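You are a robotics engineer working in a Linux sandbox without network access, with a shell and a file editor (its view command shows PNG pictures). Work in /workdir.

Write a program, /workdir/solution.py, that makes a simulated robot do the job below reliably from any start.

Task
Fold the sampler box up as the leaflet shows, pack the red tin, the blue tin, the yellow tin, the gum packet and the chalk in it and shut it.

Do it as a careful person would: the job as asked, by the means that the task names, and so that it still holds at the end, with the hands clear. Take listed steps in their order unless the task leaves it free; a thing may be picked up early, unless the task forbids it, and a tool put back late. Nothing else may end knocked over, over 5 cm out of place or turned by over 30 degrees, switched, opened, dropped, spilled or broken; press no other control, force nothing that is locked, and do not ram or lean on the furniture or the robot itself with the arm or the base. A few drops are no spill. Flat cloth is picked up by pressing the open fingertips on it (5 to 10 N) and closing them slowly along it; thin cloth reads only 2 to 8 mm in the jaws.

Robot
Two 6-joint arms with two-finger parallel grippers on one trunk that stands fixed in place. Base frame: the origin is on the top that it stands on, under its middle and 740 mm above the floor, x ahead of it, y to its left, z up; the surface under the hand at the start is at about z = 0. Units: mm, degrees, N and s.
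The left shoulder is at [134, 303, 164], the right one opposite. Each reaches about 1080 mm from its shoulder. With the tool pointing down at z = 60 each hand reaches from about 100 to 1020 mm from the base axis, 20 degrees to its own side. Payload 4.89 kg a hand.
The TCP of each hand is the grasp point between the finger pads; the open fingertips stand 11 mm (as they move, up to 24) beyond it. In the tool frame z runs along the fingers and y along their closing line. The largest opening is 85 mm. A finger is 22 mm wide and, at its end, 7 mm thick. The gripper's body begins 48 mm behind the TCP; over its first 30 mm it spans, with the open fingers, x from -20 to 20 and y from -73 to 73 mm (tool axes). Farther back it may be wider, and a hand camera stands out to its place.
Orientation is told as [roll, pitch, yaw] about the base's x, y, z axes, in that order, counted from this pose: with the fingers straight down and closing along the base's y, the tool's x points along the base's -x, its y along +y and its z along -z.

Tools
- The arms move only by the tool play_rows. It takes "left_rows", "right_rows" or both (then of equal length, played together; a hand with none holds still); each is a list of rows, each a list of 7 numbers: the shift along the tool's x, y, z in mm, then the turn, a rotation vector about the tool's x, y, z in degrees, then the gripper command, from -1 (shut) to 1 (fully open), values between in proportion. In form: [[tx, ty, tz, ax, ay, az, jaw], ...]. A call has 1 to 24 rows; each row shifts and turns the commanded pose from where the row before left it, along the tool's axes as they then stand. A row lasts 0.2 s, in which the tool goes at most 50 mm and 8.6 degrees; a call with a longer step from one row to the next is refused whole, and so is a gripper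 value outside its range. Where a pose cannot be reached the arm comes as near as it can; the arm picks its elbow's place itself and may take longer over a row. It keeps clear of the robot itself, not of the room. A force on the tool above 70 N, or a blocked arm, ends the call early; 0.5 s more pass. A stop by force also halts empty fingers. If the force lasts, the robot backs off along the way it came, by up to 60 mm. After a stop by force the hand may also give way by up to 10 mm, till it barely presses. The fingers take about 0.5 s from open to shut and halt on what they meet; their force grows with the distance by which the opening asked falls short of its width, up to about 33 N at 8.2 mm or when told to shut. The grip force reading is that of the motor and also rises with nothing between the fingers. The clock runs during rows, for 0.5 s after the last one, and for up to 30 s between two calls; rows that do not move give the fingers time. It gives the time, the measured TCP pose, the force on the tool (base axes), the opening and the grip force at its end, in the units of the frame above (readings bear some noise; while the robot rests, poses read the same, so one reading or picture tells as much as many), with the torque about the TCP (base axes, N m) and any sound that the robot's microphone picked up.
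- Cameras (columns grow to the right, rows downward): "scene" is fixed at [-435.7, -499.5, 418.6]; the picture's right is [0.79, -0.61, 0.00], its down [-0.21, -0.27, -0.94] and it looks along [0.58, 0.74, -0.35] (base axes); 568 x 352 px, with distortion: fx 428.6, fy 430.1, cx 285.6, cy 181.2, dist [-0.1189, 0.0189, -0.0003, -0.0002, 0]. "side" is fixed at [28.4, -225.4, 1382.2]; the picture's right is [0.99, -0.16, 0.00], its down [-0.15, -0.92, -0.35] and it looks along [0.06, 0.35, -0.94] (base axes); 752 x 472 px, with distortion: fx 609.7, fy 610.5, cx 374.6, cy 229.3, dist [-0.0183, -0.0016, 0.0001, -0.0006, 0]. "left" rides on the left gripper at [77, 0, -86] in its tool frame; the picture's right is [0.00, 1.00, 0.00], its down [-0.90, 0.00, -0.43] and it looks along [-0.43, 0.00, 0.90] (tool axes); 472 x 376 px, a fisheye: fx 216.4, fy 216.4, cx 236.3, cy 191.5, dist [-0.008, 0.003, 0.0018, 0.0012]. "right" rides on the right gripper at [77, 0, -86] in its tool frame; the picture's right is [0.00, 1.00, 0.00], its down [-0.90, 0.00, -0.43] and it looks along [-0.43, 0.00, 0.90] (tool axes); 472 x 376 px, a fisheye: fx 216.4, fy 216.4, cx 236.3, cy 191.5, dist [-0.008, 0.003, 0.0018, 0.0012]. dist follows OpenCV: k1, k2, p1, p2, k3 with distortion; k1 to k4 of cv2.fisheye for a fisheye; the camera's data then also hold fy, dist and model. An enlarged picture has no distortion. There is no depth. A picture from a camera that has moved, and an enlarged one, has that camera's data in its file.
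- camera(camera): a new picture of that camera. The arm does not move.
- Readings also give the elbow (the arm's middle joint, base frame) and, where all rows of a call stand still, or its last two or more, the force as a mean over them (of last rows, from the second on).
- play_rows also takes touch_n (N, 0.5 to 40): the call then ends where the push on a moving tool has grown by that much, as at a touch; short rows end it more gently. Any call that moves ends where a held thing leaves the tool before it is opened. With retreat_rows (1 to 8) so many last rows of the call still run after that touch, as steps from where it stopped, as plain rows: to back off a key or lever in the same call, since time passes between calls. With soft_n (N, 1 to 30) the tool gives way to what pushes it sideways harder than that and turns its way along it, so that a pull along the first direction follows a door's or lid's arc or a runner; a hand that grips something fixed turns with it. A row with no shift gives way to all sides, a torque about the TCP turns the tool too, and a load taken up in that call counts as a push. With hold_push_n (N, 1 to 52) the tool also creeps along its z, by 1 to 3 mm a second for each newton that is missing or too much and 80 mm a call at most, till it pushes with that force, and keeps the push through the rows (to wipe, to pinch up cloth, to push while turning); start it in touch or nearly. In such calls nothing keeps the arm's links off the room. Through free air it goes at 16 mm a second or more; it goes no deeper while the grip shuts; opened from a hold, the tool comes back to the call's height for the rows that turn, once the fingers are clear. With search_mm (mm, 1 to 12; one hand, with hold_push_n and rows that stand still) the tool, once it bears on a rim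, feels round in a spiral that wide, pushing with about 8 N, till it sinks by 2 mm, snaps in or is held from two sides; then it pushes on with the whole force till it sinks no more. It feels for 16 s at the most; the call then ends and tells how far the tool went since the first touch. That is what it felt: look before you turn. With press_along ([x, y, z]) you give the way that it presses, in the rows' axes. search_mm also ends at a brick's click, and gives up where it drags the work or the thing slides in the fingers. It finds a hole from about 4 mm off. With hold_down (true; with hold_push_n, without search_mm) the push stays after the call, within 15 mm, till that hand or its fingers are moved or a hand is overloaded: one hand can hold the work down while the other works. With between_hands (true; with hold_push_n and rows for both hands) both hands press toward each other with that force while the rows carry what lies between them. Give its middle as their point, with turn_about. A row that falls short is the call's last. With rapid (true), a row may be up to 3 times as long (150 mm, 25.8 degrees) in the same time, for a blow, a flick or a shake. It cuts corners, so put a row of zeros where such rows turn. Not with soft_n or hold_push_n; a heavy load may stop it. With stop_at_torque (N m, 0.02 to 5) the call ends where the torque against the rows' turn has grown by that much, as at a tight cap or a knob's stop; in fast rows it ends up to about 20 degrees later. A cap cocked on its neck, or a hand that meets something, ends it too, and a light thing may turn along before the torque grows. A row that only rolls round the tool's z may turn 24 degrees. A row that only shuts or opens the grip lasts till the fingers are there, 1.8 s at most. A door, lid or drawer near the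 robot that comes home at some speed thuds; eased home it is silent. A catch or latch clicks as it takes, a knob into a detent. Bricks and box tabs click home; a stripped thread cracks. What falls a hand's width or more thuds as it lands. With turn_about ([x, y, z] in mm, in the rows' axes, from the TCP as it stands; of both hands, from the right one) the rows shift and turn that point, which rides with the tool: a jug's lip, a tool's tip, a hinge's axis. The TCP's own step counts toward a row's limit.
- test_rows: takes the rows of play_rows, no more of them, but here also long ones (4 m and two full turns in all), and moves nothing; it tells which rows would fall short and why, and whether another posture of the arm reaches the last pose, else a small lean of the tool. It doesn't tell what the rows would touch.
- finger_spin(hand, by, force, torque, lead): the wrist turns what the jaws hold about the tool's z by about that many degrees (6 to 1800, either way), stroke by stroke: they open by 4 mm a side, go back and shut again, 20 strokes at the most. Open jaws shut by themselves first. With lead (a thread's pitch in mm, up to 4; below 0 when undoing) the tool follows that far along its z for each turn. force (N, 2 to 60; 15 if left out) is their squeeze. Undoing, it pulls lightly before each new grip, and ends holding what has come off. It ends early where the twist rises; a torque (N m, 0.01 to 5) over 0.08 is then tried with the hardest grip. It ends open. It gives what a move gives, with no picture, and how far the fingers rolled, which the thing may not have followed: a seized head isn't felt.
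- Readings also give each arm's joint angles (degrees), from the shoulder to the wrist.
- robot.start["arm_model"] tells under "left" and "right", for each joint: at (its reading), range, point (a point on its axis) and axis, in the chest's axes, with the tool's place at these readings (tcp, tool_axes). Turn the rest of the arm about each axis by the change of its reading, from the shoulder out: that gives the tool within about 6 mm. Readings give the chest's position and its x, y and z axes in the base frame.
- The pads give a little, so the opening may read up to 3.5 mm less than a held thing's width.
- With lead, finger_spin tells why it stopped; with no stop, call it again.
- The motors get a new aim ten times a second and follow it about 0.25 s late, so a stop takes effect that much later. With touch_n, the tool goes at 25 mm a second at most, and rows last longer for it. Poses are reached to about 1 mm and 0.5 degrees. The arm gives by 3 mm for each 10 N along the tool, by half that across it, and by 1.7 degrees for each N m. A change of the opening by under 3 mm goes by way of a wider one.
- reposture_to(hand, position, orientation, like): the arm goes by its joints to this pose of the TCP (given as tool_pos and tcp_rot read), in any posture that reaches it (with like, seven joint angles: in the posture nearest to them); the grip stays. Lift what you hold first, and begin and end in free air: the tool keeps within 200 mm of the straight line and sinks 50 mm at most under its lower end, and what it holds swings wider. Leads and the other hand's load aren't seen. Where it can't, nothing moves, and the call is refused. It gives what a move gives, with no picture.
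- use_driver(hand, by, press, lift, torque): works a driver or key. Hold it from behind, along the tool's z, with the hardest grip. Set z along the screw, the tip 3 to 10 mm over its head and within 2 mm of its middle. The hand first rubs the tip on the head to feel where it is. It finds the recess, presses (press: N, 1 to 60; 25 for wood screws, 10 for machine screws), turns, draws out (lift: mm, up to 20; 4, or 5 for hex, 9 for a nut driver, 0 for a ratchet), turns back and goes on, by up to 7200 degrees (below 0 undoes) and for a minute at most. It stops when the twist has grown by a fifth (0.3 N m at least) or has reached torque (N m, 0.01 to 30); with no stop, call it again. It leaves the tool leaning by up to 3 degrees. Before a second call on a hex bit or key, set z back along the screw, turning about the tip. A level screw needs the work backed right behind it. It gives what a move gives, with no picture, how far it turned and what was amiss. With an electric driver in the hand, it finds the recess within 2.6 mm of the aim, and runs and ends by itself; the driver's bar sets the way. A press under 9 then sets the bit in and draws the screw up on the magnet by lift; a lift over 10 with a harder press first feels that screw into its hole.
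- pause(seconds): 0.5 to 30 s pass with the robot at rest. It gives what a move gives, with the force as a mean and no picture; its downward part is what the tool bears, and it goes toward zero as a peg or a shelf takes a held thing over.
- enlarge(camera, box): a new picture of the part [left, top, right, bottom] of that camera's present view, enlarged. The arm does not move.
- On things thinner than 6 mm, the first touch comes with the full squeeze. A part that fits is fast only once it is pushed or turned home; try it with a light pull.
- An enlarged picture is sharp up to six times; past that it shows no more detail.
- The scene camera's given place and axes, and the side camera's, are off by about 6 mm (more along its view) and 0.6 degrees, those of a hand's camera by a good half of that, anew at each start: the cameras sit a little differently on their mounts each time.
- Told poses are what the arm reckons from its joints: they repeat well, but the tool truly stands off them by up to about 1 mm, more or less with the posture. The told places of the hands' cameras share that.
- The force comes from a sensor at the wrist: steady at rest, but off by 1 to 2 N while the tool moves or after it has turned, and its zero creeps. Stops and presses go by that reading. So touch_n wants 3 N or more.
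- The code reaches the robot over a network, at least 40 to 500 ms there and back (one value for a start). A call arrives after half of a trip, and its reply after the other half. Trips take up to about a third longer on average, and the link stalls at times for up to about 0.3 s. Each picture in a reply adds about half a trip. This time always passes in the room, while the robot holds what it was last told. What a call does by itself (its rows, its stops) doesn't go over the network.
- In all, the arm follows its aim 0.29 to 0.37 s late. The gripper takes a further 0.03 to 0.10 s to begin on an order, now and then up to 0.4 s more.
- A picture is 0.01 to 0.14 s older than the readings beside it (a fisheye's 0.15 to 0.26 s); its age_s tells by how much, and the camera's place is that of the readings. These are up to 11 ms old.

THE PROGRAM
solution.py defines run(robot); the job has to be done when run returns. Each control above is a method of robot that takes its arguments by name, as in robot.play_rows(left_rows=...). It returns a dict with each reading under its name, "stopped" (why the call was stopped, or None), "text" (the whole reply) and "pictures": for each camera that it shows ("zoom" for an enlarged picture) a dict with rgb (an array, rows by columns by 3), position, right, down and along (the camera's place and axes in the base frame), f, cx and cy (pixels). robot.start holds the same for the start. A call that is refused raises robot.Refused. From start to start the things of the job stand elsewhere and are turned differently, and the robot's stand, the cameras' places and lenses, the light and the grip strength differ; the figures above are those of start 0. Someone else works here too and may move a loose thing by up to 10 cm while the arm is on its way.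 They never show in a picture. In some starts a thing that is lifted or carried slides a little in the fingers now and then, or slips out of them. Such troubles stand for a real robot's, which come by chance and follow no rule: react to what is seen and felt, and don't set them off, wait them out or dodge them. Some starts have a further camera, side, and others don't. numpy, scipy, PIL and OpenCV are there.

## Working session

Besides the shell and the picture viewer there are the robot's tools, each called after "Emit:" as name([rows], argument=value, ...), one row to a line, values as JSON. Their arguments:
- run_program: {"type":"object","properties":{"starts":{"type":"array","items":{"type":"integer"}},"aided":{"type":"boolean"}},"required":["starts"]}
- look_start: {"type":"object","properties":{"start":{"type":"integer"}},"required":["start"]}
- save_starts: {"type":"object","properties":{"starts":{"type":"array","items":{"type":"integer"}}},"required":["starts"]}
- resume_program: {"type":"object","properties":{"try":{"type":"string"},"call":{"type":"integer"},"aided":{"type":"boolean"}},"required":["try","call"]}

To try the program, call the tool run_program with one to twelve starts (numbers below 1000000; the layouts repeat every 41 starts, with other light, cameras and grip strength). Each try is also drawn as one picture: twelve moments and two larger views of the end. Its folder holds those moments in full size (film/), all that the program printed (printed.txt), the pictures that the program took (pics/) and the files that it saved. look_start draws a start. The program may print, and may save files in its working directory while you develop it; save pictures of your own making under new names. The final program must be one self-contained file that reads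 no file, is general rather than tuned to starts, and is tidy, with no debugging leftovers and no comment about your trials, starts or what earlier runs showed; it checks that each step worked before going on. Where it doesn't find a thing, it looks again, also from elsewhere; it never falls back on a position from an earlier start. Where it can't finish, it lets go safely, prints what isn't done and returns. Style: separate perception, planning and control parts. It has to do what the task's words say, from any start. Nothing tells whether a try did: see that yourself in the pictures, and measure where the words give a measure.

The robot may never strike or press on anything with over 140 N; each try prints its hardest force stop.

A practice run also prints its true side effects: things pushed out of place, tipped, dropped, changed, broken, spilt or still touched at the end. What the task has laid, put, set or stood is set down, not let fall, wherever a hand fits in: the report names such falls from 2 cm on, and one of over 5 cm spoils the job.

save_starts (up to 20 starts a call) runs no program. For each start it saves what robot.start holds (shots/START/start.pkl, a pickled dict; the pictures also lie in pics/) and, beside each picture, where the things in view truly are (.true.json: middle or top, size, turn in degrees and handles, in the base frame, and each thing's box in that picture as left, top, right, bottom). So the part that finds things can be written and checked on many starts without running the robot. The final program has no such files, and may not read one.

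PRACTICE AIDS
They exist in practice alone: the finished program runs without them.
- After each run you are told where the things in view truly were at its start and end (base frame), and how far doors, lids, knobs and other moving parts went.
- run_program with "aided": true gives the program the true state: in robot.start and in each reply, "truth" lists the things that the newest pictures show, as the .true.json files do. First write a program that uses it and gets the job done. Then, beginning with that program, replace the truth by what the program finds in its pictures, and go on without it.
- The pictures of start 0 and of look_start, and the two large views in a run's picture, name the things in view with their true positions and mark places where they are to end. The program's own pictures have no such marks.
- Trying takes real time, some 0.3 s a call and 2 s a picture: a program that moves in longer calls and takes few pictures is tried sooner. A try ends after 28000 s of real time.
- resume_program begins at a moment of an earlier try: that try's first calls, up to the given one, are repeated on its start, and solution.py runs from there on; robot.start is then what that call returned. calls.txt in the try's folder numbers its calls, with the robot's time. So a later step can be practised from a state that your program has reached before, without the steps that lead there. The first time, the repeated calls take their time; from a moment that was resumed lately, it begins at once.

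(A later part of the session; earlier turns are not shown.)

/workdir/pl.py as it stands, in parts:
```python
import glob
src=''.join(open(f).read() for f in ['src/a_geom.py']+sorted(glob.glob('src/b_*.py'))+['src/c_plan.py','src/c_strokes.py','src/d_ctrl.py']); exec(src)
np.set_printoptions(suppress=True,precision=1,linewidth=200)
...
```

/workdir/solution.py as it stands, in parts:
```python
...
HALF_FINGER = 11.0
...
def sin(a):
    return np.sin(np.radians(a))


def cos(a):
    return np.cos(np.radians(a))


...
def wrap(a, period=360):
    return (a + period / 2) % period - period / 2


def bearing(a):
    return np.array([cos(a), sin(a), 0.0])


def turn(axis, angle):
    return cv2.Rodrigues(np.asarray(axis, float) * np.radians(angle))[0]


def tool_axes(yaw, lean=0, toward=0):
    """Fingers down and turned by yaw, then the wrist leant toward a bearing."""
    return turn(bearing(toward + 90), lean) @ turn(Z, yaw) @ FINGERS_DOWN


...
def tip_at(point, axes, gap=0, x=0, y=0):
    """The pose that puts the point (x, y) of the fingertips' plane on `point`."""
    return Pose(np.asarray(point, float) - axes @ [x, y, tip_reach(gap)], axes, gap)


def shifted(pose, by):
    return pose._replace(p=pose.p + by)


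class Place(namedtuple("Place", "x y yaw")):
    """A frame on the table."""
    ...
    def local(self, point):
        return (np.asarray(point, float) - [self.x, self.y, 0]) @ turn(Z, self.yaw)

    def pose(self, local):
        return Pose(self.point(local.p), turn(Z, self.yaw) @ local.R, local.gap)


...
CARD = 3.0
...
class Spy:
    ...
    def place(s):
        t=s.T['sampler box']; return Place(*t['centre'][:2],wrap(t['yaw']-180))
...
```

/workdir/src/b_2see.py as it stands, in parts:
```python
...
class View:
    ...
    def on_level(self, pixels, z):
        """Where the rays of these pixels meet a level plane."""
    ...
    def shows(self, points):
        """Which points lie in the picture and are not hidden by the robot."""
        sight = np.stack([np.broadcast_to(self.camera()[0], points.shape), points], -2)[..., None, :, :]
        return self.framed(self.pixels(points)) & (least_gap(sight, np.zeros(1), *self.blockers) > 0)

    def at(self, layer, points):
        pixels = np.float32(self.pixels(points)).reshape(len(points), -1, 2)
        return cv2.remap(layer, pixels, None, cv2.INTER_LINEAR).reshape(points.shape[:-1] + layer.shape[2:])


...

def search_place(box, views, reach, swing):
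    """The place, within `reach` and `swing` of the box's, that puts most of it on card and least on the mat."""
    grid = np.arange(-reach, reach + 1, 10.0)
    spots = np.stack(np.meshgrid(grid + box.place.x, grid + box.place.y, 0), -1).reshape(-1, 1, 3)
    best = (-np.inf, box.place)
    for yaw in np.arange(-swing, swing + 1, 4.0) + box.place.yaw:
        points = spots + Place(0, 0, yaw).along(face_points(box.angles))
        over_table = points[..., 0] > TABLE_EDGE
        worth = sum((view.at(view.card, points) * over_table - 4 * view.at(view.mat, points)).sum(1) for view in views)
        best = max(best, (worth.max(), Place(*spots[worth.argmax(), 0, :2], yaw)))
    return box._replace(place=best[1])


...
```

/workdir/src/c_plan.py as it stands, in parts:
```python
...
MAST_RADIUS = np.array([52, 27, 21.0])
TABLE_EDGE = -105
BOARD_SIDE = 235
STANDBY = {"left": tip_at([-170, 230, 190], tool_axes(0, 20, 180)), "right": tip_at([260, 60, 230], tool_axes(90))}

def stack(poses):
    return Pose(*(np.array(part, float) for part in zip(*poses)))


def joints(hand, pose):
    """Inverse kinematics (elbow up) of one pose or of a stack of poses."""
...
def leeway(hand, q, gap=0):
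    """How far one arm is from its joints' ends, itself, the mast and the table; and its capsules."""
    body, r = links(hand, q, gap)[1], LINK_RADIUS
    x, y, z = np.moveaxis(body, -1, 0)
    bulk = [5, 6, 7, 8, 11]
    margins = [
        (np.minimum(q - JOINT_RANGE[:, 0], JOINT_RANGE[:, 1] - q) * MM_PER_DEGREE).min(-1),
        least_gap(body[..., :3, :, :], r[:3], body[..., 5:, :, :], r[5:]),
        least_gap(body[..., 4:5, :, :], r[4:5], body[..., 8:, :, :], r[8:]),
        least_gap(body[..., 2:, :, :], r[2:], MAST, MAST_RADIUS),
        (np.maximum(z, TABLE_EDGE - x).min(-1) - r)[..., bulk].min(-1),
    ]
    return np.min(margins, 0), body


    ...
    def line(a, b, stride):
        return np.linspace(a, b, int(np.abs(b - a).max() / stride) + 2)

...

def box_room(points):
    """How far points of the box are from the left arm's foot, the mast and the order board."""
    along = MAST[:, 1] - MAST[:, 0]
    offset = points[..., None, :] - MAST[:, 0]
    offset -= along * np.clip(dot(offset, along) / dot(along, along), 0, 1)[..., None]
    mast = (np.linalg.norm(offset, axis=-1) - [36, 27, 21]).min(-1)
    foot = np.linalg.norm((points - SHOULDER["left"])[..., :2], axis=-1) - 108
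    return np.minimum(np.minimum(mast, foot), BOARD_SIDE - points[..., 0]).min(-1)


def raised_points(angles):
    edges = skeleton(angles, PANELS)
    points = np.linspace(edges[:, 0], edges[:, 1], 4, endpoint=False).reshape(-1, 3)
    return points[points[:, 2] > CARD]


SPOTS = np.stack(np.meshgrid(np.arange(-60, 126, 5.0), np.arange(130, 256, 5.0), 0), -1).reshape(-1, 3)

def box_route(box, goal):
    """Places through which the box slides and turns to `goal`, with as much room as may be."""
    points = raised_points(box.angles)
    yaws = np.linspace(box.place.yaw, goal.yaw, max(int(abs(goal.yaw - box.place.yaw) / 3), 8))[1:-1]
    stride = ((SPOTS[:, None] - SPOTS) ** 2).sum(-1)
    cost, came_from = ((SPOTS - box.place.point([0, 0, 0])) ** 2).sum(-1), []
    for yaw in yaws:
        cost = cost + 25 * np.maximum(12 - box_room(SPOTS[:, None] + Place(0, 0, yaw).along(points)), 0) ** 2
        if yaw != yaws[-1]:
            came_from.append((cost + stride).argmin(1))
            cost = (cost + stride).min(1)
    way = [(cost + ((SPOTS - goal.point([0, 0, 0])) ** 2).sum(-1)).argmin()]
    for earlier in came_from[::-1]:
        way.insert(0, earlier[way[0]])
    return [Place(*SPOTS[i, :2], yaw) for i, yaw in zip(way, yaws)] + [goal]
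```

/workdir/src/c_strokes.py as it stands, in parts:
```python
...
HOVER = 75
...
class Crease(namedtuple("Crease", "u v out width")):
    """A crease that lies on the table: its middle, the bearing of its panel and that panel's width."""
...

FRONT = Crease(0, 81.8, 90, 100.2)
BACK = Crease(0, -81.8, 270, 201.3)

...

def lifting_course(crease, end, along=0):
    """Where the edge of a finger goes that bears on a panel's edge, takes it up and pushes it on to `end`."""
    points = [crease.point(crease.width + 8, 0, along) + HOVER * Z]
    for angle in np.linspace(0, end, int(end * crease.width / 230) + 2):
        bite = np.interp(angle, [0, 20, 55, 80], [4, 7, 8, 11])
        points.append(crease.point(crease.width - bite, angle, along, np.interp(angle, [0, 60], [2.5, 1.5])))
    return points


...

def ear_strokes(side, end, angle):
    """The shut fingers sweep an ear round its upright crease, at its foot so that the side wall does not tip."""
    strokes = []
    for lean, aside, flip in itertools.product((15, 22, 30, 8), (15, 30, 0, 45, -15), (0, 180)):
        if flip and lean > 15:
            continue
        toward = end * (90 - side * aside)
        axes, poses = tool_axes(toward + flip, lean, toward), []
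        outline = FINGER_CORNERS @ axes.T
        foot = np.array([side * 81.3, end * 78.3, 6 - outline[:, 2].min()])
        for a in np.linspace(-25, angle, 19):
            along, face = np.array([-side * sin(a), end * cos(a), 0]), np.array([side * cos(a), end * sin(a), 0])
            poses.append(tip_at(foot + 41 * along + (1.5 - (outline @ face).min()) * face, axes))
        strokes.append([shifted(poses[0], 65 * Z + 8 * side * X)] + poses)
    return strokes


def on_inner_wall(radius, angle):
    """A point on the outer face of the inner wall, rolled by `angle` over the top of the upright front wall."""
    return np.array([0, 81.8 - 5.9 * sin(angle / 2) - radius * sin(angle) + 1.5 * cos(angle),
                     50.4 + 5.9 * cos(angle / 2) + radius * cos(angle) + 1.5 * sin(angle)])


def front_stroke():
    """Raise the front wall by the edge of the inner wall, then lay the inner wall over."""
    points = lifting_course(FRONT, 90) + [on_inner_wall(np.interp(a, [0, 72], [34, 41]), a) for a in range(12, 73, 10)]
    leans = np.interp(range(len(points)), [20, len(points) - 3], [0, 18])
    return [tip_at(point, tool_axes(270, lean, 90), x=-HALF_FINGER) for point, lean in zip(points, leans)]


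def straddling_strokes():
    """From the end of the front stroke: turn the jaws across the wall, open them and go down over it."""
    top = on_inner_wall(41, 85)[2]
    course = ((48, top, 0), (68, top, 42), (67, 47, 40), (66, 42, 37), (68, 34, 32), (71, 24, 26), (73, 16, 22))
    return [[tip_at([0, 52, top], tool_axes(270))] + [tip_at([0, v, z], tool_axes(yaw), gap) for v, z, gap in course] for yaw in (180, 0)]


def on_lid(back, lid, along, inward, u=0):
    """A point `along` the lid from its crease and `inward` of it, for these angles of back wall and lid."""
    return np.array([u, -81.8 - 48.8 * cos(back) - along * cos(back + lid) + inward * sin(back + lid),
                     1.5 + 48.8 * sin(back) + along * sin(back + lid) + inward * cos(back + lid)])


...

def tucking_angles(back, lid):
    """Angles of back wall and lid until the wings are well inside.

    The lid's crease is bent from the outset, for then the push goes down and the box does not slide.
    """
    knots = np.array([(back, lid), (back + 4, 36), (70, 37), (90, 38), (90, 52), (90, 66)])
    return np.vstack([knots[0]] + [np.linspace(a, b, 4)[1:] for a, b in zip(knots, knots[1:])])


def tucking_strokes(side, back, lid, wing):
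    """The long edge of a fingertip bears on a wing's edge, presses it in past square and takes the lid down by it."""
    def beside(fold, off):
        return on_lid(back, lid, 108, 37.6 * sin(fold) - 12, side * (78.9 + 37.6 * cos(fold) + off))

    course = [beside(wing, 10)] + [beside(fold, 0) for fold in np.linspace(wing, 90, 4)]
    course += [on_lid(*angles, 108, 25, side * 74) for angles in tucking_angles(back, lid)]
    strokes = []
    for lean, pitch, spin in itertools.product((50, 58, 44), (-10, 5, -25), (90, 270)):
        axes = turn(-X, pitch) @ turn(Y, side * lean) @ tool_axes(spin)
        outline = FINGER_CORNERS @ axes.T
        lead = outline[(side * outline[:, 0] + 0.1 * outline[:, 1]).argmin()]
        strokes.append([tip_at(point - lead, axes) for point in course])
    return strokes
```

View /workdir/m.png

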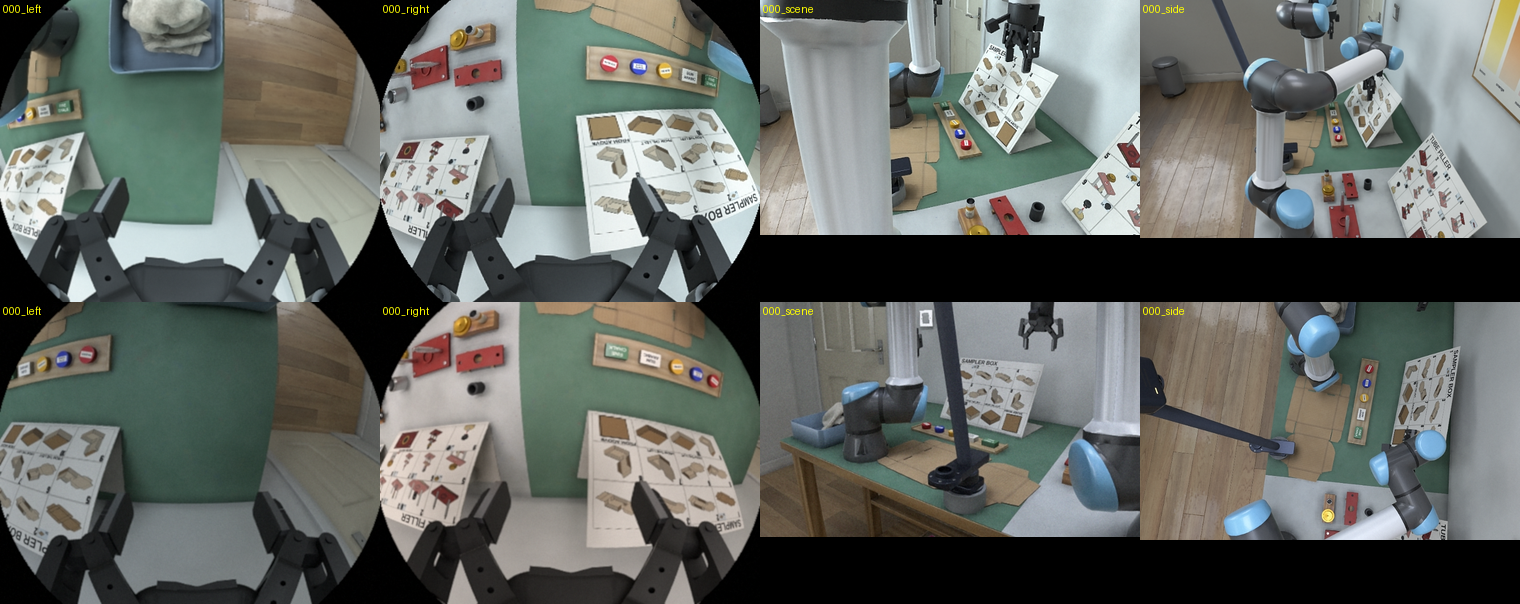

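```bash
cd /workdir && cat > src/b_3things.py <<'E'
# ----------------------------------------------------------------------------
# Perception: the table's edge and the things to pack
# ----------------------------------------------------------------------------

THING_HEIGHT, BOARD_HEIGHT = 18, 9
# A thing's length and width, its colour as a test on a view, and its place in the box.
Kind = namedtuple("Kind", "length width colour slot")
THINGS = {
    "red tin": Kind(39, 39, lambda v: (v.redness > 0.45) & (v.yellowness < 0.2), (-44, 22)),
    "blue tin": Kind(39, 39, lambda v: v.yellowness < -0.38, (0, 22)),
    "yellow tin": Kind(39, 39, lambda v: v.yellowness - 0.8 * v.redness > 0.3, (44, 22)),
    "gum packet": Kind(52, 32, lambda v: (np.abs(v.redness) < 0.08) & (np.abs(v.yellowness) < 0.075)
                       & (v.light > np.median(v.light[v.mat > 0]) + 0.1), (-31, -38)),
    "chalk": Kind(52, 32, lambda v: v.mat > 0, (31, -38)),
}
# The middle of a thing's underside and the bearing of its length.
Sighting = namedtuple("Sighting", "foot yaw")


def table_edge(views):
    """The x at which the mat ends behind the robot."""
    x, y = np.meshgrid(np.arange(-260, 0, 2.0), np.arange(-100, 560, 10.0))
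    points = np.stack([x, y, 0 * x], -1)
    green = sum(view.at(view.mat, points) * view.shows(points) for view in views).sum(0)
    return x[0, np.argmax(ndimage.minimum_filter1d(green, 5, origin=-2) > 0.3 * green.max())]


def footprint(view, mask, middle, level):
    """The rectangle round what stands on `level` and fills the mask: its middle, length, width and bearing."""
    span = np.arange(-60, 61.0)
    grid = np.stack(np.meshgrid(span + middle[0], span + middle[1], level), -1)[:, :, 0]
    covered = (view.at(mask, grid + 2 * Z) > 0.5) & (view.at(mask, grid + THING_HEIGHT * Z) > 0.5)
    if covered.sum() < 20:
        return middle, 0, 0, 0
    centre, (length, width), yaw = cv2.minAreaRect(np.float32(grid[covered][:, :2]))
    return np.array([*centre, level]), max(length, width), min(length, width), yaw + 90 * (width > length)


def find_thing(view, kind, place):
    """The patch of a thing's colour that best has its size, or None. `place` is the box's."""
    if not view.mat.any():
        return None
    mask = cv2.morphologyEx(np.uint8(kind.colour(view)), cv2.MORPH_CLOSE, np.ones((3, 3)))
    mask = cv2.morphologyEx(mask, cv2.MORPH_OPEN, np.ones((3, 3)))
    count, labels, stats, centres = cv2.connectedComponentsWithStats(mask)
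    best, least_misfit = None, 13
    for label in range(1, count):
        middle = view.on_level(centres[label], THING_HEIGHT)
        if not 60 < stats[label, cv2.CC_STAT_AREA] < 9000 or not view.shows(middle) or not -120 < middle[1] < 700:
            continue
        patch = np.zeros(mask.shape, np.float32)
        cv2.fillConvexPoly(patch, cv2.convexHull(np.int32(np.argwhere(labels == label)[:, ::-1])), 1)
        around = (cv2.dilate(patch, np.ones((11, 11))) - cv2.dilate(patch, np.ones((5, 5)))) > 0
        if (view.mat + view.card)[around].mean() < 0.6:
            continue
        level = CARD if np.abs(place.local(middle)[:2]).max() < 80 else BOARD_HEIGHT * (view.mat[around].mean() < 0.7)
        foot, length, width, yaw = footprint(view, patch, middle, level)
        misfit = np.hypot(length - kind.length, width - kind.width)
        if misfit < least_misfit:
            best, least_misfit = Sighting(foot, yaw), misfit
    return best


E
python3 - <<'E'
import re
s=open('src/b_2see.py').read()
s=s.replace("def search_place(box, views, reach, swing):","def search_place(box, views, edge, reach, swing):").replace("points[..., 0] > TABLE_EDGE","points[..., 0] > edge")
open('src/b_2see.py','w').write(s)
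s=open('src/c_plan.py').read()
s=s.replace("TABLE_EDGE = -105\nBOARD_SIDE = 235\n","")
s=s.replace('''    x, y, z = np.moveaxis(body, -1, 0)
    bulk = [5, 6, 7, 8, 11]
''','''    bulk = [5, 6, 7, 11]
''').replace("(np.maximum(z, TABLE_EDGE - x).min(-1) - r)[..., bulk].min(-1),","(body[..., 2].min(-1) - r)[..., bulk].min(-1),")
s=re.sub(r'STANDBY = .*\n','''# Where the hands wait: clear of each other, with both cameras on the work.
STANDBY = {"left": tip_at([-130, 230, 235], tool_axes(270)), "right": tip_at([180, 170, 235], tool_axes(90))}
ASIDE = {"left": tip_at([-250, 230, 235], tool_axes(270, 15, 180)), "right": tip_at([280, 60, 260], tool_axes(90))}
''',s)
s=s.replace('''def box_room(points):
    """How far points of the box are from the left arm's foot, the mast and the order board."""''','''def box_room(points, things):
    """How far points of the box are from the left arm's foot, the mast and the board under the things."""''')
s=s.replace('''    return np.minimum(np.minimum(mast, foot), BOARD_SIDE - points[..., 0]).min(-1)''','''    board = [np.linalg.norm((points - thing)[..., :2], axis=-1) - 48 for thing in things]
    return np.min([mast, foot] + board, 0).min(-1)''')
s=s.replace("def box_route(box, goal):","def box_route(box, goal, things):").replace("Place(0, 0, yaw).along(points)), 0)","Place(0, 0, yaw).along(points), things), 0)")
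s+='''def place_for_first_side(place, edge, things):
    """The nearest place, at the blank's own turn, where its first side and the finger that lifts it have room."""
    sweep = np.vstack([raised_points({("side", 1): angle}) for angle in (15, 50, 90, 120, 148)] + [[[160, 0, 5]]])
    room = np.minimum(box_room(SPOTS[:, None] + place.along(sweep), things), SPOTS[:, 0] - edge - 30)
    way = np.linalg.norm(SPOTS - place.point([0, 0, 0]), axis=-1)
    worth = np.minimum(room, 14) - 0.02 * way - 0.1 * np.maximum(SPOTS[:, 0] - 50, 0)
    return Place(*SPOTS[worth.argmax(), :2], place.yaw)


def viewpoints(hand, target):
    """Poses from which a hand's camera sees the target from several sides and heights."""
    toward = {"left": 200, "right": 0}[hand]
    poses = [tip_at(target + out * bearing(toward) + height * Z, tool_axes(toward + yaw, lean, toward))
             for yaw, height, out, lean in ((0, 220, 90, 20), (45, 115, 60, 25), (110, 125, 50, 20), (180, 220, 40, 15))]
    return [pose for pose in poses if leeway(hand, joints(hand, pose))[0] > 20]


'''
open('src/c_plan.py','w').write(s)

s=open('src/c_strokes.py').read()
s=s.replace('''FRONT = Crease(0, 81.8, 90, 100.2)
''','''SIDES = {s: Crease(81.3 * s, 0, 90 - 90 * s, 47.7) for s in (1, -1)}
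WINGS = {s: Crease(77.4 * s, -218, 90 - 90 * s, 37.6) for s in (1, -1)}
FLAP = Crease(0, -283.1, 270, 37.9)
FRONT = Crease(0, 81.8, 90, 100.2)
''')
a=s.index('def lifting_course'); b=s.index('def ear_strokes')
s=s[:a]+'''def lifting_course(crease, start, end, along=0):
    """Where the edge of a finger goes that bears on a panel's edge, takes it up and pushes it on to `end`."""
    points = []
    for angle in np.linspace(start, end, int((end - start) * crease.width / 230) + 2):
        bite = np.interp(angle, [0, 20, 55, 80], [4, 7, 8, 11])
        points.append(crease.point(crease.width - bite, angle, along, np.interp(angle, [0, 60], [2.5, 1.5])))
    beside = points[0] + 12 * bearing(crease.out)
    return [beside + (HOVER - beside[2]) * Z, beside] + points


def lifting_strokes(crease, start, end, places, tilts):
    """The ways to go that course with the side of the shut fingers."""
    strokes = []
    for tilt, along, flip in itertools.product(tilts, places, (180, 0)):
        axes = turn(bearing(crease.out), tilt) @ tool_axes(crease.out + flip)
        strokes.append([tip_at(point, axes, x=cos(flip) * HALF_FINGER)
                        for point in lifting_course(crease, start, end, along)])
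    return strokes


'''+s[b:]
s=s.replace("lifting_course(FRONT, 90) +","lifting_course(FRONT, 0, 90) +")
a=s.index('def straddling_strokes'); b=s.index('def on_lid')
s=s[:a]+'''def straddling_stroke():
    """From the end of the front stroke: turn the jaws across the wall, go down over it and pinch it flat."""
    top = on_inner_wall(41, 85)[2]
    course = ((48, top, 0, 0), (68, top, 42, 0), (67, 47, 40, 0), (66, 42, 37, 0), (68, 34, 32, 0), (71, 24, 26, 0),
              (73, 16, 23, 0), (73, 7, 24, 0), (75, 8, 20, 0), (77, 9, 14, 2), (78.8, 10, 0, 4), (78.8, 10, 0, 0))
    return ([tip_at([0, 52, top], tool_axes(270))]
            + [tip_at([0, v, z], tool_axes(180, lean, 90), gap) for v, z, gap, lean in course])


def side_grips():
    return [tip_at([82.5, v, 24], tool_axes(yaw, lean, 90), 34)
            for lean in (0, 15, 22, 28) for v in (0, 30) for yaw in (90, 270)]


def front_grips():
    return [tip_at([u, 78.8, 24], tool_axes(yaw), 34) for u in (0, 30, 50) for yaw in (180, 0)]


def packing_strokes(kind, sighting, place):
    """Ways to take a thing and set it in its slot: above it, on it, above the slot, in the slot.

    A hand that leans reaches farther; the thing stays level, for the lean is about the jaws' closing line.
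    """
    strokes = []
    turns = (90, 75, 105) if kind.length == kind.width else (wrap(sighting.yaw - 90, 180) + 90,)
    for lean, yaw, flip in itertools.product((0, 10, 20, 30, 38, 45), turns, (0, 180)):
        if 42 * sin(lean) / cos(lean) + 20 / cos(lean) > 76 - kind.slot[0]:
            continue
        grip = tip_at([9 * sin(lean), 0, 4 + HALF_FINGER * sin(lean)], tool_axes(flip, lean, 180), kind.width)
        take = shifted(Place(0, 0, yaw).pose(grip), sighting.foot)
        put = place.pose(shifted(Place(0, 0, 180).pose(grip), [*kind.slot, CARD]))
        strokes.append([shifted(take, 70 * Z), take, shifted(put, 70 * Z), put])
    return strokes


'''+s[b:]
s=s.replace("side * 74)","side * 73)").replace("(90, 52), (90, 66)","(90, 54), (90, 69)")
s=s.replace('''def tucking_angles''','''def raising_holds():
    """Pressing on the floor so far forward that the flap does not meet the hand."""
    touch = tip_at([0, 36, CARD], tool_axes(270, 28, 90), x=HALF_FINGER)
    return [[shifted(touch, HOVER * Z), touch]]


def tucking_angles''')
s+='''def shutting_strokes(lid):
    """A fingertip on top of the lid takes it down from this angle."""
    course = [on_lid(90, angle, 118, -1.5, 10) for angle in np.linspace(lid - 8, 88, 14)]
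    return [[tip_at(point, tool_axes(yaw, 15, 0), x=-cos(yaw) * HALF_FINGER) for point in [course[0] + 50 * Z] + course]
            for yaw in (0, 180)]


'''
open('src/c_strokes.py','w').write(s)
E
grep -n "tool_axes(180" runs/024_start0/solution.py | tail -3
```

```text
593:        arms.follow(h,[j.place.pose(tip_at([0,v,z],tool_axes(180,l,90),g))]*2,8); say(arms,h,j.place,arms.reading['right_finger_force']); T()
```

```bash
cd /workdir && cat mk.sh && cat src/a_geom.py src/b_1model.py
```

```text
#!/bin/sh
cd /workdir/src; cat a_geom.py $(ls b_*.py 2>/dev/null) c_plan.py c_strokes.py d_ctrl.py e_job.py dbg.py main.py > ../solution.py
"""Fold the sampler box, pack the five things in it and shut it.

Parts: geometry, perception, planning, control, and the job that joins them.
Lengths are in mm, angles in degrees, forces in N.
"""
import heapq
import itertools
from collections import namedtuple

import cv2
import numpy as np
from scipy import ndimage, optimize
from scipy.spatial.transform import Rotation

# ----------------------------------------------------------------------------
# Geometry
# ----------------------------------------------------------------------------

X, Y, Z = np.eye(3)
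HANDS = ("left", "right")
OTHER = {"left": "right", "right": "left"}
FINGERS_DOWN = np.diag([-1.0, 1.0, -1.0])
WIDEST = 85.0
HALF_FINGER = 11.0

# A TCP place, the tool's axes as columns, and the opening of the jaws.
Pose = namedtuple("Pose", "p R gap")


class Trouble(Exception):
    """A step cannot be done, or did not work."""


def sin(a):
    return np.sin(np.radians(a))


def cos(a):
    return np.cos(np.radians(a))


def dot(a, b):
    return (a * b).sum(-1)


def wrap(a, period=360):
    return (a + period / 2) % period - period / 2


def bearing(a):
    return np.array([cos(a), sin(a), 0.0])


def turn(axis, angle):
    return cv2.Rodrigues(np.asarray(axis, float) * np.radians(angle))[0]


def tool_axes(yaw, lean=0, toward=0):
    """Fingers down and turned by yaw, then the wrist leant toward a bearing."""
    return turn(bearing(toward + 90), lean) @ turn(Z, yaw) @ FINGERS_DOWN


def tip_reach(gap):
    """How far the fingertips stand beyond the TCP at this opening."""
    return np.sqrt(57.5 ** 2 - (gap / 2 - 5.7) ** 2) - 33.9


def tip_at(point, axes, gap=0, x=0, y=0):
    """The pose that puts the point (x, y) of the fingertips' plane on `point`."""
    return Pose(np.asarray(point, float) - axes @ [x, y, tip_reach(gap)], axes, gap)


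def shifted(pose, by):
    return pose._replace(p=pose.p + by)


def least_gap(first, first_radius, second, second_radius):
    """The least distance between two sets of capsules."""
    a, b = first[..., :, None, 0, :], second[..., None, :, 0, :]
    u, v, w = first[..., :, None, 1, :] - a, second[..., None, :, 1, :] - b, a - b
    uu, uv, vv, uw, vw = dot(u, u), dot(u, v), dot(v, v), dot(u, w), dot(v, w)
    s = np.clip((uv * vw - vv * uw) / (uu * vv - uv * uv + 1e-6), 0, 1)
    t = np.clip((uv * s + vw) / vv, 0, 1)
    s = np.clip((uv * t - uw) / uu, 0, 1)
    apart = np.linalg.norm(w + s[..., None] * u - t[..., None] * v, axis=-1)
    return (apart - first_radius[:, None] - second_radius).min((-1, -2))


class Place(namedtuple("Place", "x y yaw")):
    """A frame on the table."""

    def along(self, direction):
        return np.asarray(direction, float) @ turn(Z, self.yaw).T

    def point(self, local):
        return self.along(local) + [self.x, self.y, 0]

    def local(self, point):
        return (np.asarray(point, float) - [self.x, self.y, 0]) @ turn(Z, self.yaw)

    def pose(self, local):
        return Pose(self.point(local.p), turn(Z, self.yaw) @ local.R, local.gap)


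# ----------------------------------------------------------------------------
# The box: its cut, in a frame with u across the base and v toward the front
# ----------------------------------------------------------------------------

CARD = 3.0
# A panel hangs on its parent by a crease through `hinge` and lies toward the bearing `out` of it.
Panel = namedtuple("Panel", "parent hinge out outline")
# Where the base lies, and the angle of each crease that is not flat.
Box = namedtuple("Box", "place angles")


def mirrored(half):
    return half + [(-u, v) for u, v in half[::-1]]


def cut():
    panels = {
        "base": Panel(None, None, None, mirrored([(81.3, -81.8), (81.3, 81.8)])),
        "front": Panel("base", (0, 81.8), 90, mirrored([(82.7, 81.8), (82.7, 130.7)])),
        "top": Panel("front", (0, 130.7), 90, mirrored([(82.7, 130.7), (82.7, 136.6)])),
        "inner": Panel("top", (0, 136.6), 90, mirrored([(78, 136.6), (75.5, 182)])),
        "back": Panel("base", (0, -81.8), 270, mirrored([(81.3, -130.6), (81.3, -81.8)])),
        "lid": Panel("back", (0, -130.6), 270, mirrored([(77.4, -283.1), (77.4, -130.6)])),
        "flap": Panel("lid", (0, -283.1), 270, mirrored([(60, -321), (72, -283.1)])),
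    }
    for s in (1, -1):
        def on_side(outline):
            return [(s * u, v) for u, v in outline[::s]]
        panels["side", s] = Panel("base", (s * 81.3, 0), 90 - 90 * s,
                                  on_side([(81.3, -78.3), (129, -78.3), (129, 78.3), (81.3, 78.3)]))
        panels["ear", s, 1] = Panel(("side", s), (0, 78.3), 90,
                                    on_side([(84.8, 78.3), (127.3, 78.3), (127.3, 118), (117.5, 137.8), (84.8, 137.8)]))
        panels["ear", s, -1] = Panel(("side", s), (0, -78.3), 270,
                                     on_side([(84.8, -133), (117.5, -133), (127.3, -113), (127.3, -78.3), (84.8, -78.3)]))
        panels["tab", s] = Panel("inner", (0, 182), 90, on_side([(27, 182), (62, 182), (62, 185), (27, 185)]))
        panels["wing", s] = Panel("lid", (s * 77.4, 0), 90 - 90 * s,
                                  on_side([(77.4, -273), (115, -258), (115, -178), (102, -153), (86, -138), (77.4, -135.5)]))
    return panels


PANELS = cut()


def frames(angles):
    """For each panel the turn and shift that take it from the flat blank to the box with these crease angles."""
    found = {"base": (np.eye(3), np.zeros(3))}
    for name, panel in PANELS.items():
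        if panel.parent:
            axes, shift = found[panel.parent]
            fold, hinge = turn(bearing(panel.out - 90), angles.get(name, 0)), np.array([*panel.hinge, CARD / 2])
            found[name] = (axes @ fold, axes @ (hinge - fold @ hinge) + shift)
    return found


def corners(angles):
    """The corners of each panel's middle plane."""
    return {name: np.c_[PANELS[name].outline, np.full(len(PANELS[name].outline), CARD / 2)] @ axes.T + shift
            for name, (axes, shift) in frames(angles).items()}


def skeleton(angles, names):
    """Edges and diagonals of some panels, as segments to keep clear of."""
    return np.array([[ring[i], ring[i - skip]] for name, ring in corners(angles).items() if name in names
                     for skip in (1, 2) for i in range(len(ring) if skip == 1 else 2)])
```

```bash
cd /workdir && cat src/b_2see.py src/b_3things.py
```

```text
# ----------------------------------------------------------------------------
# Perception: the box
# ----------------------------------------------------------------------------

MOUNT_SPREAD = np.array([3, 3, 3, 0.4, 0.4, 0.4])


class View:
    """A picture of a hand's fisheye. `mount` corrects the camera's told place; `blockers` are capsules in the way."""

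    def __init__(self, hand, picture, mount, blockers):
        self.hand, self.picture, self.mount, self.blockers = hand, picture, mount, blockers
        self.rgb = np.asarray(picture["rgb"], np.float32)
        red, green, blue = np.moveaxis(np.log(cv2.GaussianBlur(self.rgb, (0, 0), 0.8) + 6), -1, 0)
        self.redness, self.yellowness, self.light = red - green, green - blue, (red + green + blue) / 3
        self.mat = np.float32((self.redness < -0.12) & (self.yellowness > 0))
        self.card = np.float32((self.redness > 0.03) & (self.yellowness > 0.08))

    def camera(self, mount=None):
        mount = self.mount if mount is None else mount
        axes = np.array([self.picture[key] for key in ("right", "down", "along")], float)
        return self.picture["position"] + mount[:3] @ axes, turn(mount[3:], 1) @ axes

    def pixels(self, points, mount=None):
        (eye, axes), lens = self.camera(mount), self.picture
        local = (points - eye) @ axes.T
        radius = np.hypot(local[..., 0], local[..., 1]) + 1e-9
        angle = np.arctan2(radius, local[..., 2])
        scale = angle * np.polyval([*lens["dist"][::-1], 1], angle ** 2) / radius
        return local[..., :2] * scale[..., None] * [lens["f"], lens["fy"]] + [lens["cx"], lens["cy"]]

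    def on_level(self, pixels, z):
        """Where the rays of these pixels meet a level plane."""
        (eye, axes), lens = self.camera(), self.picture
        bent = (np.asarray(pixels, float) - [lens["cx"], lens["cy"]]) / [lens["f"], lens["fy"]]
        radius = np.linalg.norm(bent, axis=-1, keepdims=True) + 1e-9
        angle = radius / np.polyval([*lens["dist"][::-1], 1], radius ** 2)
        rays = np.concatenate([bent / radius * np.sin(angle), np.cos(angle)], -1) @ axes
        return eye + rays * (z - eye[2]) / np.minimum(rays[..., 2:], -1e-3)

    def framed(self, pixels):
        rows, columns = self.light.shape
        return ((pixels > 3).all(-1) & (pixels < [columns - 4, rows - 4]).all(-1)
                & (np.linalg.norm(pixels - [self.picture["cx"], self.picture["cy"]], axis=-1) < 0.48 * columns))

    def shows(self, points):
        """Which points lie in the picture and are not hidden by the robot."""
        sight = np.stack([np.broadcast_to(self.camera()[0], points.shape), points], -2)[..., None, :, :]
        return self.framed(self.pixels(points)) & (least_gap(sight, np.zeros(1), *self.blockers) > 0)

    def at(self, layer, points):
        pixels = np.float32(self.pixels(points)).reshape(len(points), -1, 2)
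        return cv2.remap(layer, pixels, None, cv2.INTER_LINEAR).reshape(points.shape[:-1] + layer.shape[2:])


def rim_of(outline):
    """Points along the edges of both faces of a panel, and the edges' directions."""
    ring = np.c_[outline, np.zeros(len(outline))]
    rim = [(a + (b - a) * (i + 0.5) / count + z * Z, (b - a) / np.linalg.norm(b - a))
           for a, b in zip(ring, np.roll(ring, -1, 0)) for count in [int(np.linalg.norm(b - a) / 6)]
           for i in range(count) for z in (0, CARD)]
    return np.array(rim).transpose(1, 0, 2)


RIMS = {name: rim_of(panel.outline) for name, panel in PANELS.items()}
RIM_PANEL = np.concatenate([np.full(rim.shape[1], i) for i, rim in enumerate(RIMS.values())])


def rim_points(box):
    return box.place.point(np.vstack([RIMS[name][0] @ axes.T + shift for name, (axes, shift) in frames(box.angles).items()]))


def first_hit(box, eye, points):
    """At what share of the way from the eye to each point the ray first meets card."""
    eye, points = box.place.local(eye), box.place.local(points)
    nearest = np.full(points.shape[:-1], np.inf)
    for name, (axes, shift) in frames(box.angles).items():
        ring = np.c_[PANELS[name].outline, np.zeros(len(PANELS[name].outline))]
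        faces = np.vstack([np.cross(np.roll(ring, -1, 0) - ring, Z), Z, -Z])
        ahead = np.r_[dot(faces[:-2], ring), CARD, 0] - faces @ ((eye - shift) @ axes)
        closing = (points - eye) @ axes @ faces.T + 1e-12
        enters = np.where(closing < 0, ahead / closing, 0).max(-1)
        leaves = np.where(closing > 0, ahead / closing, np.inf).min(-1)
        nearest = np.minimum(nearest, np.where(enters < leaves, enters, np.inf))
    return nearest


def seen_rim(box, view):
    """The rim points, the directions across their edges as the camera sees them, and which of them it shows."""
    eye, points = view.camera()[0], rim_points(box)
    along = box.place.along(np.vstack([RIMS[name][1] @ axes.T for name, (axes, _) in frames(box.angles).items()]))
    across = np.cross(along, points - eye)
    across /= np.linalg.norm(across, axis=-1, keepdims=True)
    middles = box.place.point([ring.mean(0) for ring in corners(box.angles).values()])
    across *= np.sign(dot(across, points - middles[RIM_PANEL]))[:, None]
    return points, across, view.shows(points) & (first_hit(box, eye, points) > 0.998)


def outline_marks(box, view, reach):
    """Where card gives way to the mat within `reach` of the box's expected outline.

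    Gives the numbers of the rim points, the pixels found for them, and the outline's normals in the picture.
    """
    points, across, shown = seen_rim(box, view)
    beyond = points[:, None] + across[:, None] * np.array([0.1, 2.5, 5])[:, None]
    index = np.flatnonzero(shown & np.isinf(first_hit(box, view.camera()[0], beyond)).all(1))
    if not len(index):
        return index, np.zeros((0, 2)), np.zeros((0, 2))
    centre = view.pixels(points[index])
    normal = view.pixels(points[index] + across[index]) - centre
    scale = np.linalg.norm(normal, axis=-1, keepdims=True)
    normal /= scale
    steps, flank = np.arange(-40, 40.1, 0.5), 6
    lines = np.float32(centre[:, None] + normal[:, None] * steps[:, None])
    card, mat, rgb = (cv2.remap(layer, lines, None, cv2.INTER_LINEAR) for layer in (view.card, view.mat, view.rgb))
    brown = rgb[..., 0] - rgb[..., 1]
    fall = -ndimage.gaussian_filter1d(brown, 2, order=1)
    fitting = (np.roll(card, flank, 1) * np.roll(mat, -flank, 1) > 0.5) & (np.abs(steps) < np.minimum(reach * scale + 1, 35))
    worth = fall * fitting * view.framed(lines) * (1 - np.abs(steps) / 80)
    row, best = np.arange(len(index))[:, None], worth.argmax(1)[:, None]
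    window = brown[row, np.clip(best + np.arange(-flank - 1, flank + 2), 0, len(steps) - 1)]
    inner, outer = window[:, :3].mean(1), window[:, -3:].mean(1)
    share = (window[:, 3:-3].mean(1) - outer) / np.maximum(inner - outer, 1)
    offset = steps[best[:, 0]] + (share - 0.5) * (2 * flank - 3) * 0.5
    found = worth.max(1) > 0.3
    return index[found], (centre + normal * offset[:, None])[found], normal[found]


def fit_outline(box, views, free=(), reaches=(9, 4, 2), calibrate=False):
    """Move the box, its `free` creases and perhaps the cameras' mounts until the outline lies on that in the views.

    Gives the box and the number of marks that agree with it.
    """
    free = list(free)
    hands = sorted({view.hand for view in views}) if calibrate else []
    first = np.r_[box.place, [box.angles.get(name, 0) for name in free], np.zeros(6 * len(hands))]
    spread = np.r_[4, 4, 2, np.full(len(free), 3), np.tile(MOUNT_SPREAD, len(hands))]

    def unpack(x):
        return (Box(Place(*x[:3]), {**box.angles, **dict(zip(free, x[3:]))}),
                dict(zip(hands, x[3 + len(free):].reshape(-1, 6))))

    def misses(x):
        trial, mounts = unpack(x)
        points = rim_points(trial)
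        return np.concatenate([dot(view.pixels(points[index], mounts.get(view.hand)) - pixels, normal)
                               for view, (index, pixels, normal) in zip(views, marks)])

    x = first
    for reach in reaches:
        marks = [outline_marks(unpack(x)[0], view, reach) for view in views]
        for _ in range(3):
            weight = (1 + (misses(x) / (0.3 * reach)) ** 2) ** -0.5
            x = optimize.least_squares(lambda y: np.r_[weight * misses(y), (y - first) / spread], x,
                                       x_scale=spread, max_nfev=4).x
        for view in views:
            view.mount = unpack(x)[1].get(view.hand, view.mount)
    return unpack(x)[0], int((np.abs(misses(x)) < 1.5).sum())


def face_points(angles):
    """Points on the panels, a little inside their rims."""
    rings = [ring for name, ring in corners(angles).items() if name not in ("top", ("tab", 1), ("tab", -1))]
    return np.vstack([ring.mean(0) + 0.8 * (ring + share * (np.roll(ring, 1, 0) - ring) - ring.mean(0))
                      for ring in rings for share in (0, 0.33, 0.67)])


def bare_share(box, views):
    """How much of where the box is expected shows the mat instead."""
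    points = box.place.point(face_points(box.angles))
    bare = np.concatenate([view.at(view.mat, points)[view.shows(points)] for view in views])
    return bare.sum() / max(len(bare), 10)


def search_place(box, views, edge, reach, swing):
    """The place, within `reach` and `swing` of the box's, that puts most of it on card and least on the mat."""
    grid = np.arange(-reach, reach + 1, 10.0)
    spots = np.stack(np.meshgrid(grid + box.place.x, grid + box.place.y, 0), -1).reshape(-1, 1, 3)
    best = (-np.inf, box.place)
    for yaw in np.arange(-swing, swing + 1, 4.0) + box.place.yaw:
        points = spots + Place(0, 0, yaw).along(face_points(box.angles))
        over_table = points[..., 0] > edge
        worth = sum((view.at(view.card, points) * over_table - 4 * view.at(view.mat, points)).sum(1) for view in views)
        best = max(best, (worth.max(), Place(*spots[worth.argmax(), 0, :2], yaw)))
    return box._replace(place=best[1])


def hanging_on(name):
    return [name] + [lower for child, panel in PANELS.items() if panel.parent == name for lower in hanging_on(child)]


def edge_evidence(box, views, names):
    """How clearly the views show edges where these panels have theirs, less what shows mat in their place."""
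    mine = np.isin(RIM_PANEL, [list(PANELS).index(name) for name in names])
    evidence = []
    for view in views:
        points, across, shown = seen_rim(box, view)
        pixel = np.linalg.norm(points - view.camera()[0], axis=-1, keepdims=True) / view.picture["f"]
        flanks = points[:, None] + (across * pixel)[:, None] * np.array([-1.2, 1.2])[:, None]
        step = np.hypot(np.diff(view.at(view.light, flanks)), 1.5 * np.diff(view.at(view.redness, flanks)))[:, 0]
        bare = view.at(view.mat, points - 3 * across * pixel) * np.isfinite(first_hit(box, view.camera()[0], points - 6 * across * pixel))
        evidence.append((np.minimum(step / 0.15, 1) - 0.25 - bare)[shown & mine])
    return np.concatenate(evidence).sum()


def search_angles(box, views, ranges):
    """The crease angles, out of these ranges, that the views bear out best."""
    names = list({lower for name in ranges for lower in hanging_on(name)})
    trials = [box._replace(angles={**box.angles, **dict(zip(ranges, angles))}) for angles in itertools.product(*ranges.values())]
    return max(trials, key=lambda trial: edge_evidence(trial, views, names))


# ----------------------------------------------------------------------------
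# Perception: the table's edge and the things to pack
# ----------------------------------------------------------------------------

THING_HEIGHT, BOARD_HEIGHT = 18, 9
# A thing's length and width, its colour as a test on a view, and its place in the box.
Kind = namedtuple("Kind", "length width colour slot")
THINGS = {
    "red tin": Kind(39, 39, lambda v: (v.redness > 0.45) & (v.yellowness < 0.2), (-44, 22)),
    "blue tin": Kind(39, 39, lambda v: v.yellowness < -0.38, (0, 22)),
    "yellow tin": Kind(39, 39, lambda v: v.yellowness - 0.8 * v.redness > 0.3, (44, 22)),
    "gum packet": Kind(52, 32, lambda v: (np.abs(v.redness) < 0.08) & (np.abs(v.yellowness) < 0.075)
                       & (v.light > np.median(v.light[v.mat > 0]) + 0.1), (-31, -38)),
    "chalk": Kind(52, 32, lambda v: v.mat > 0, (31, -38)),
}
# The middle of a thing's underside and the bearing of its length.
Sighting = namedtuple("Sighting", "foot yaw")


def table_edge(views):
    """The x at which the mat ends behind the robot."""
    x, y = np.meshgrid(np.arange(-260, 0, 2.0), np.arange(-100, 560, 10.0))
    points = np.stack([x, y, 0 * x], -1)
    green = sum(view.at(view.mat, points) * view.shows(points) for view in views).sum(0)
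    return x[0, np.argmax(ndimage.minimum_filter1d(green, 5, origin=-2) > 0.3 * green.max())]


def footprint(view, mask, middle, level):
    """The rectangle round what stands on `level` and fills the mask: its middle, length, width and bearing."""
    span = np.arange(-60, 61.0)
    grid = np.stack(np.meshgrid(span + middle[0], span + middle[1], level), -1)[:, :, 0]
    covered = (view.at(mask, grid + 2 * Z) > 0.5) & (view.at(mask, grid + THING_HEIGHT * Z) > 0.5)
    if covered.sum() < 20:
        return middle, 0, 0, 0
    centre, (length, width), yaw = cv2.minAreaRect(np.float32(grid[covered][:, :2]))
    return np.array([*centre, level]), max(length, width), min(length, width), yaw + 90 * (width > length)


def find_thing(view, kind, place):
    """The patch of a thing's colour that best has its size, or None. `place` is the box's."""
    if not view.mat.any():
        return None
    mask = cv2.morphologyEx(np.uint8(kind.colour(view)), cv2.MORPH_CLOSE, np.ones((3, 3)))
    mask = cv2.morphologyEx(mask, cv2.MORPH_OPEN, np.ones((3, 3)))
    count, labels, stats, centres = cv2.connectedComponentsWithStats(mask)
    best, least_misfit = None, 13
    for label in range(1, count):
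        middle = view.on_level(centres[label], THING_HEIGHT)
        if not 60 < stats[label, cv2.CC_STAT_AREA] < 9000 or not view.shows(middle) or not -120 < middle[1] < 700:
            continue
        patch = np.zeros(mask.shape, np.float32)
        cv2.fillConvexPoly(patch, cv2.convexHull(np.int32(np.argwhere(labels == label)[:, ::-1])), 1)
        around = (cv2.dilate(patch, np.ones((11, 11))) - cv2.dilate(patch, np.ones((5, 5)))) > 0
        if (view.mat + view.card)[around].mean() < 0.6:
            continue
        level = CARD if np.abs(place.local(middle)[:2]).max() < 80 else BOARD_HEIGHT * (view.mat[around].mean() < 0.7)
        foot, length, width, yaw = footprint(view, patch, middle, level)
        misfit = np.hypot(length - kind.length, width - kind.width)
        if misfit < least_misfit:
            best, least_misfit = Sighting(foot, yaw), misfit
    return best
```

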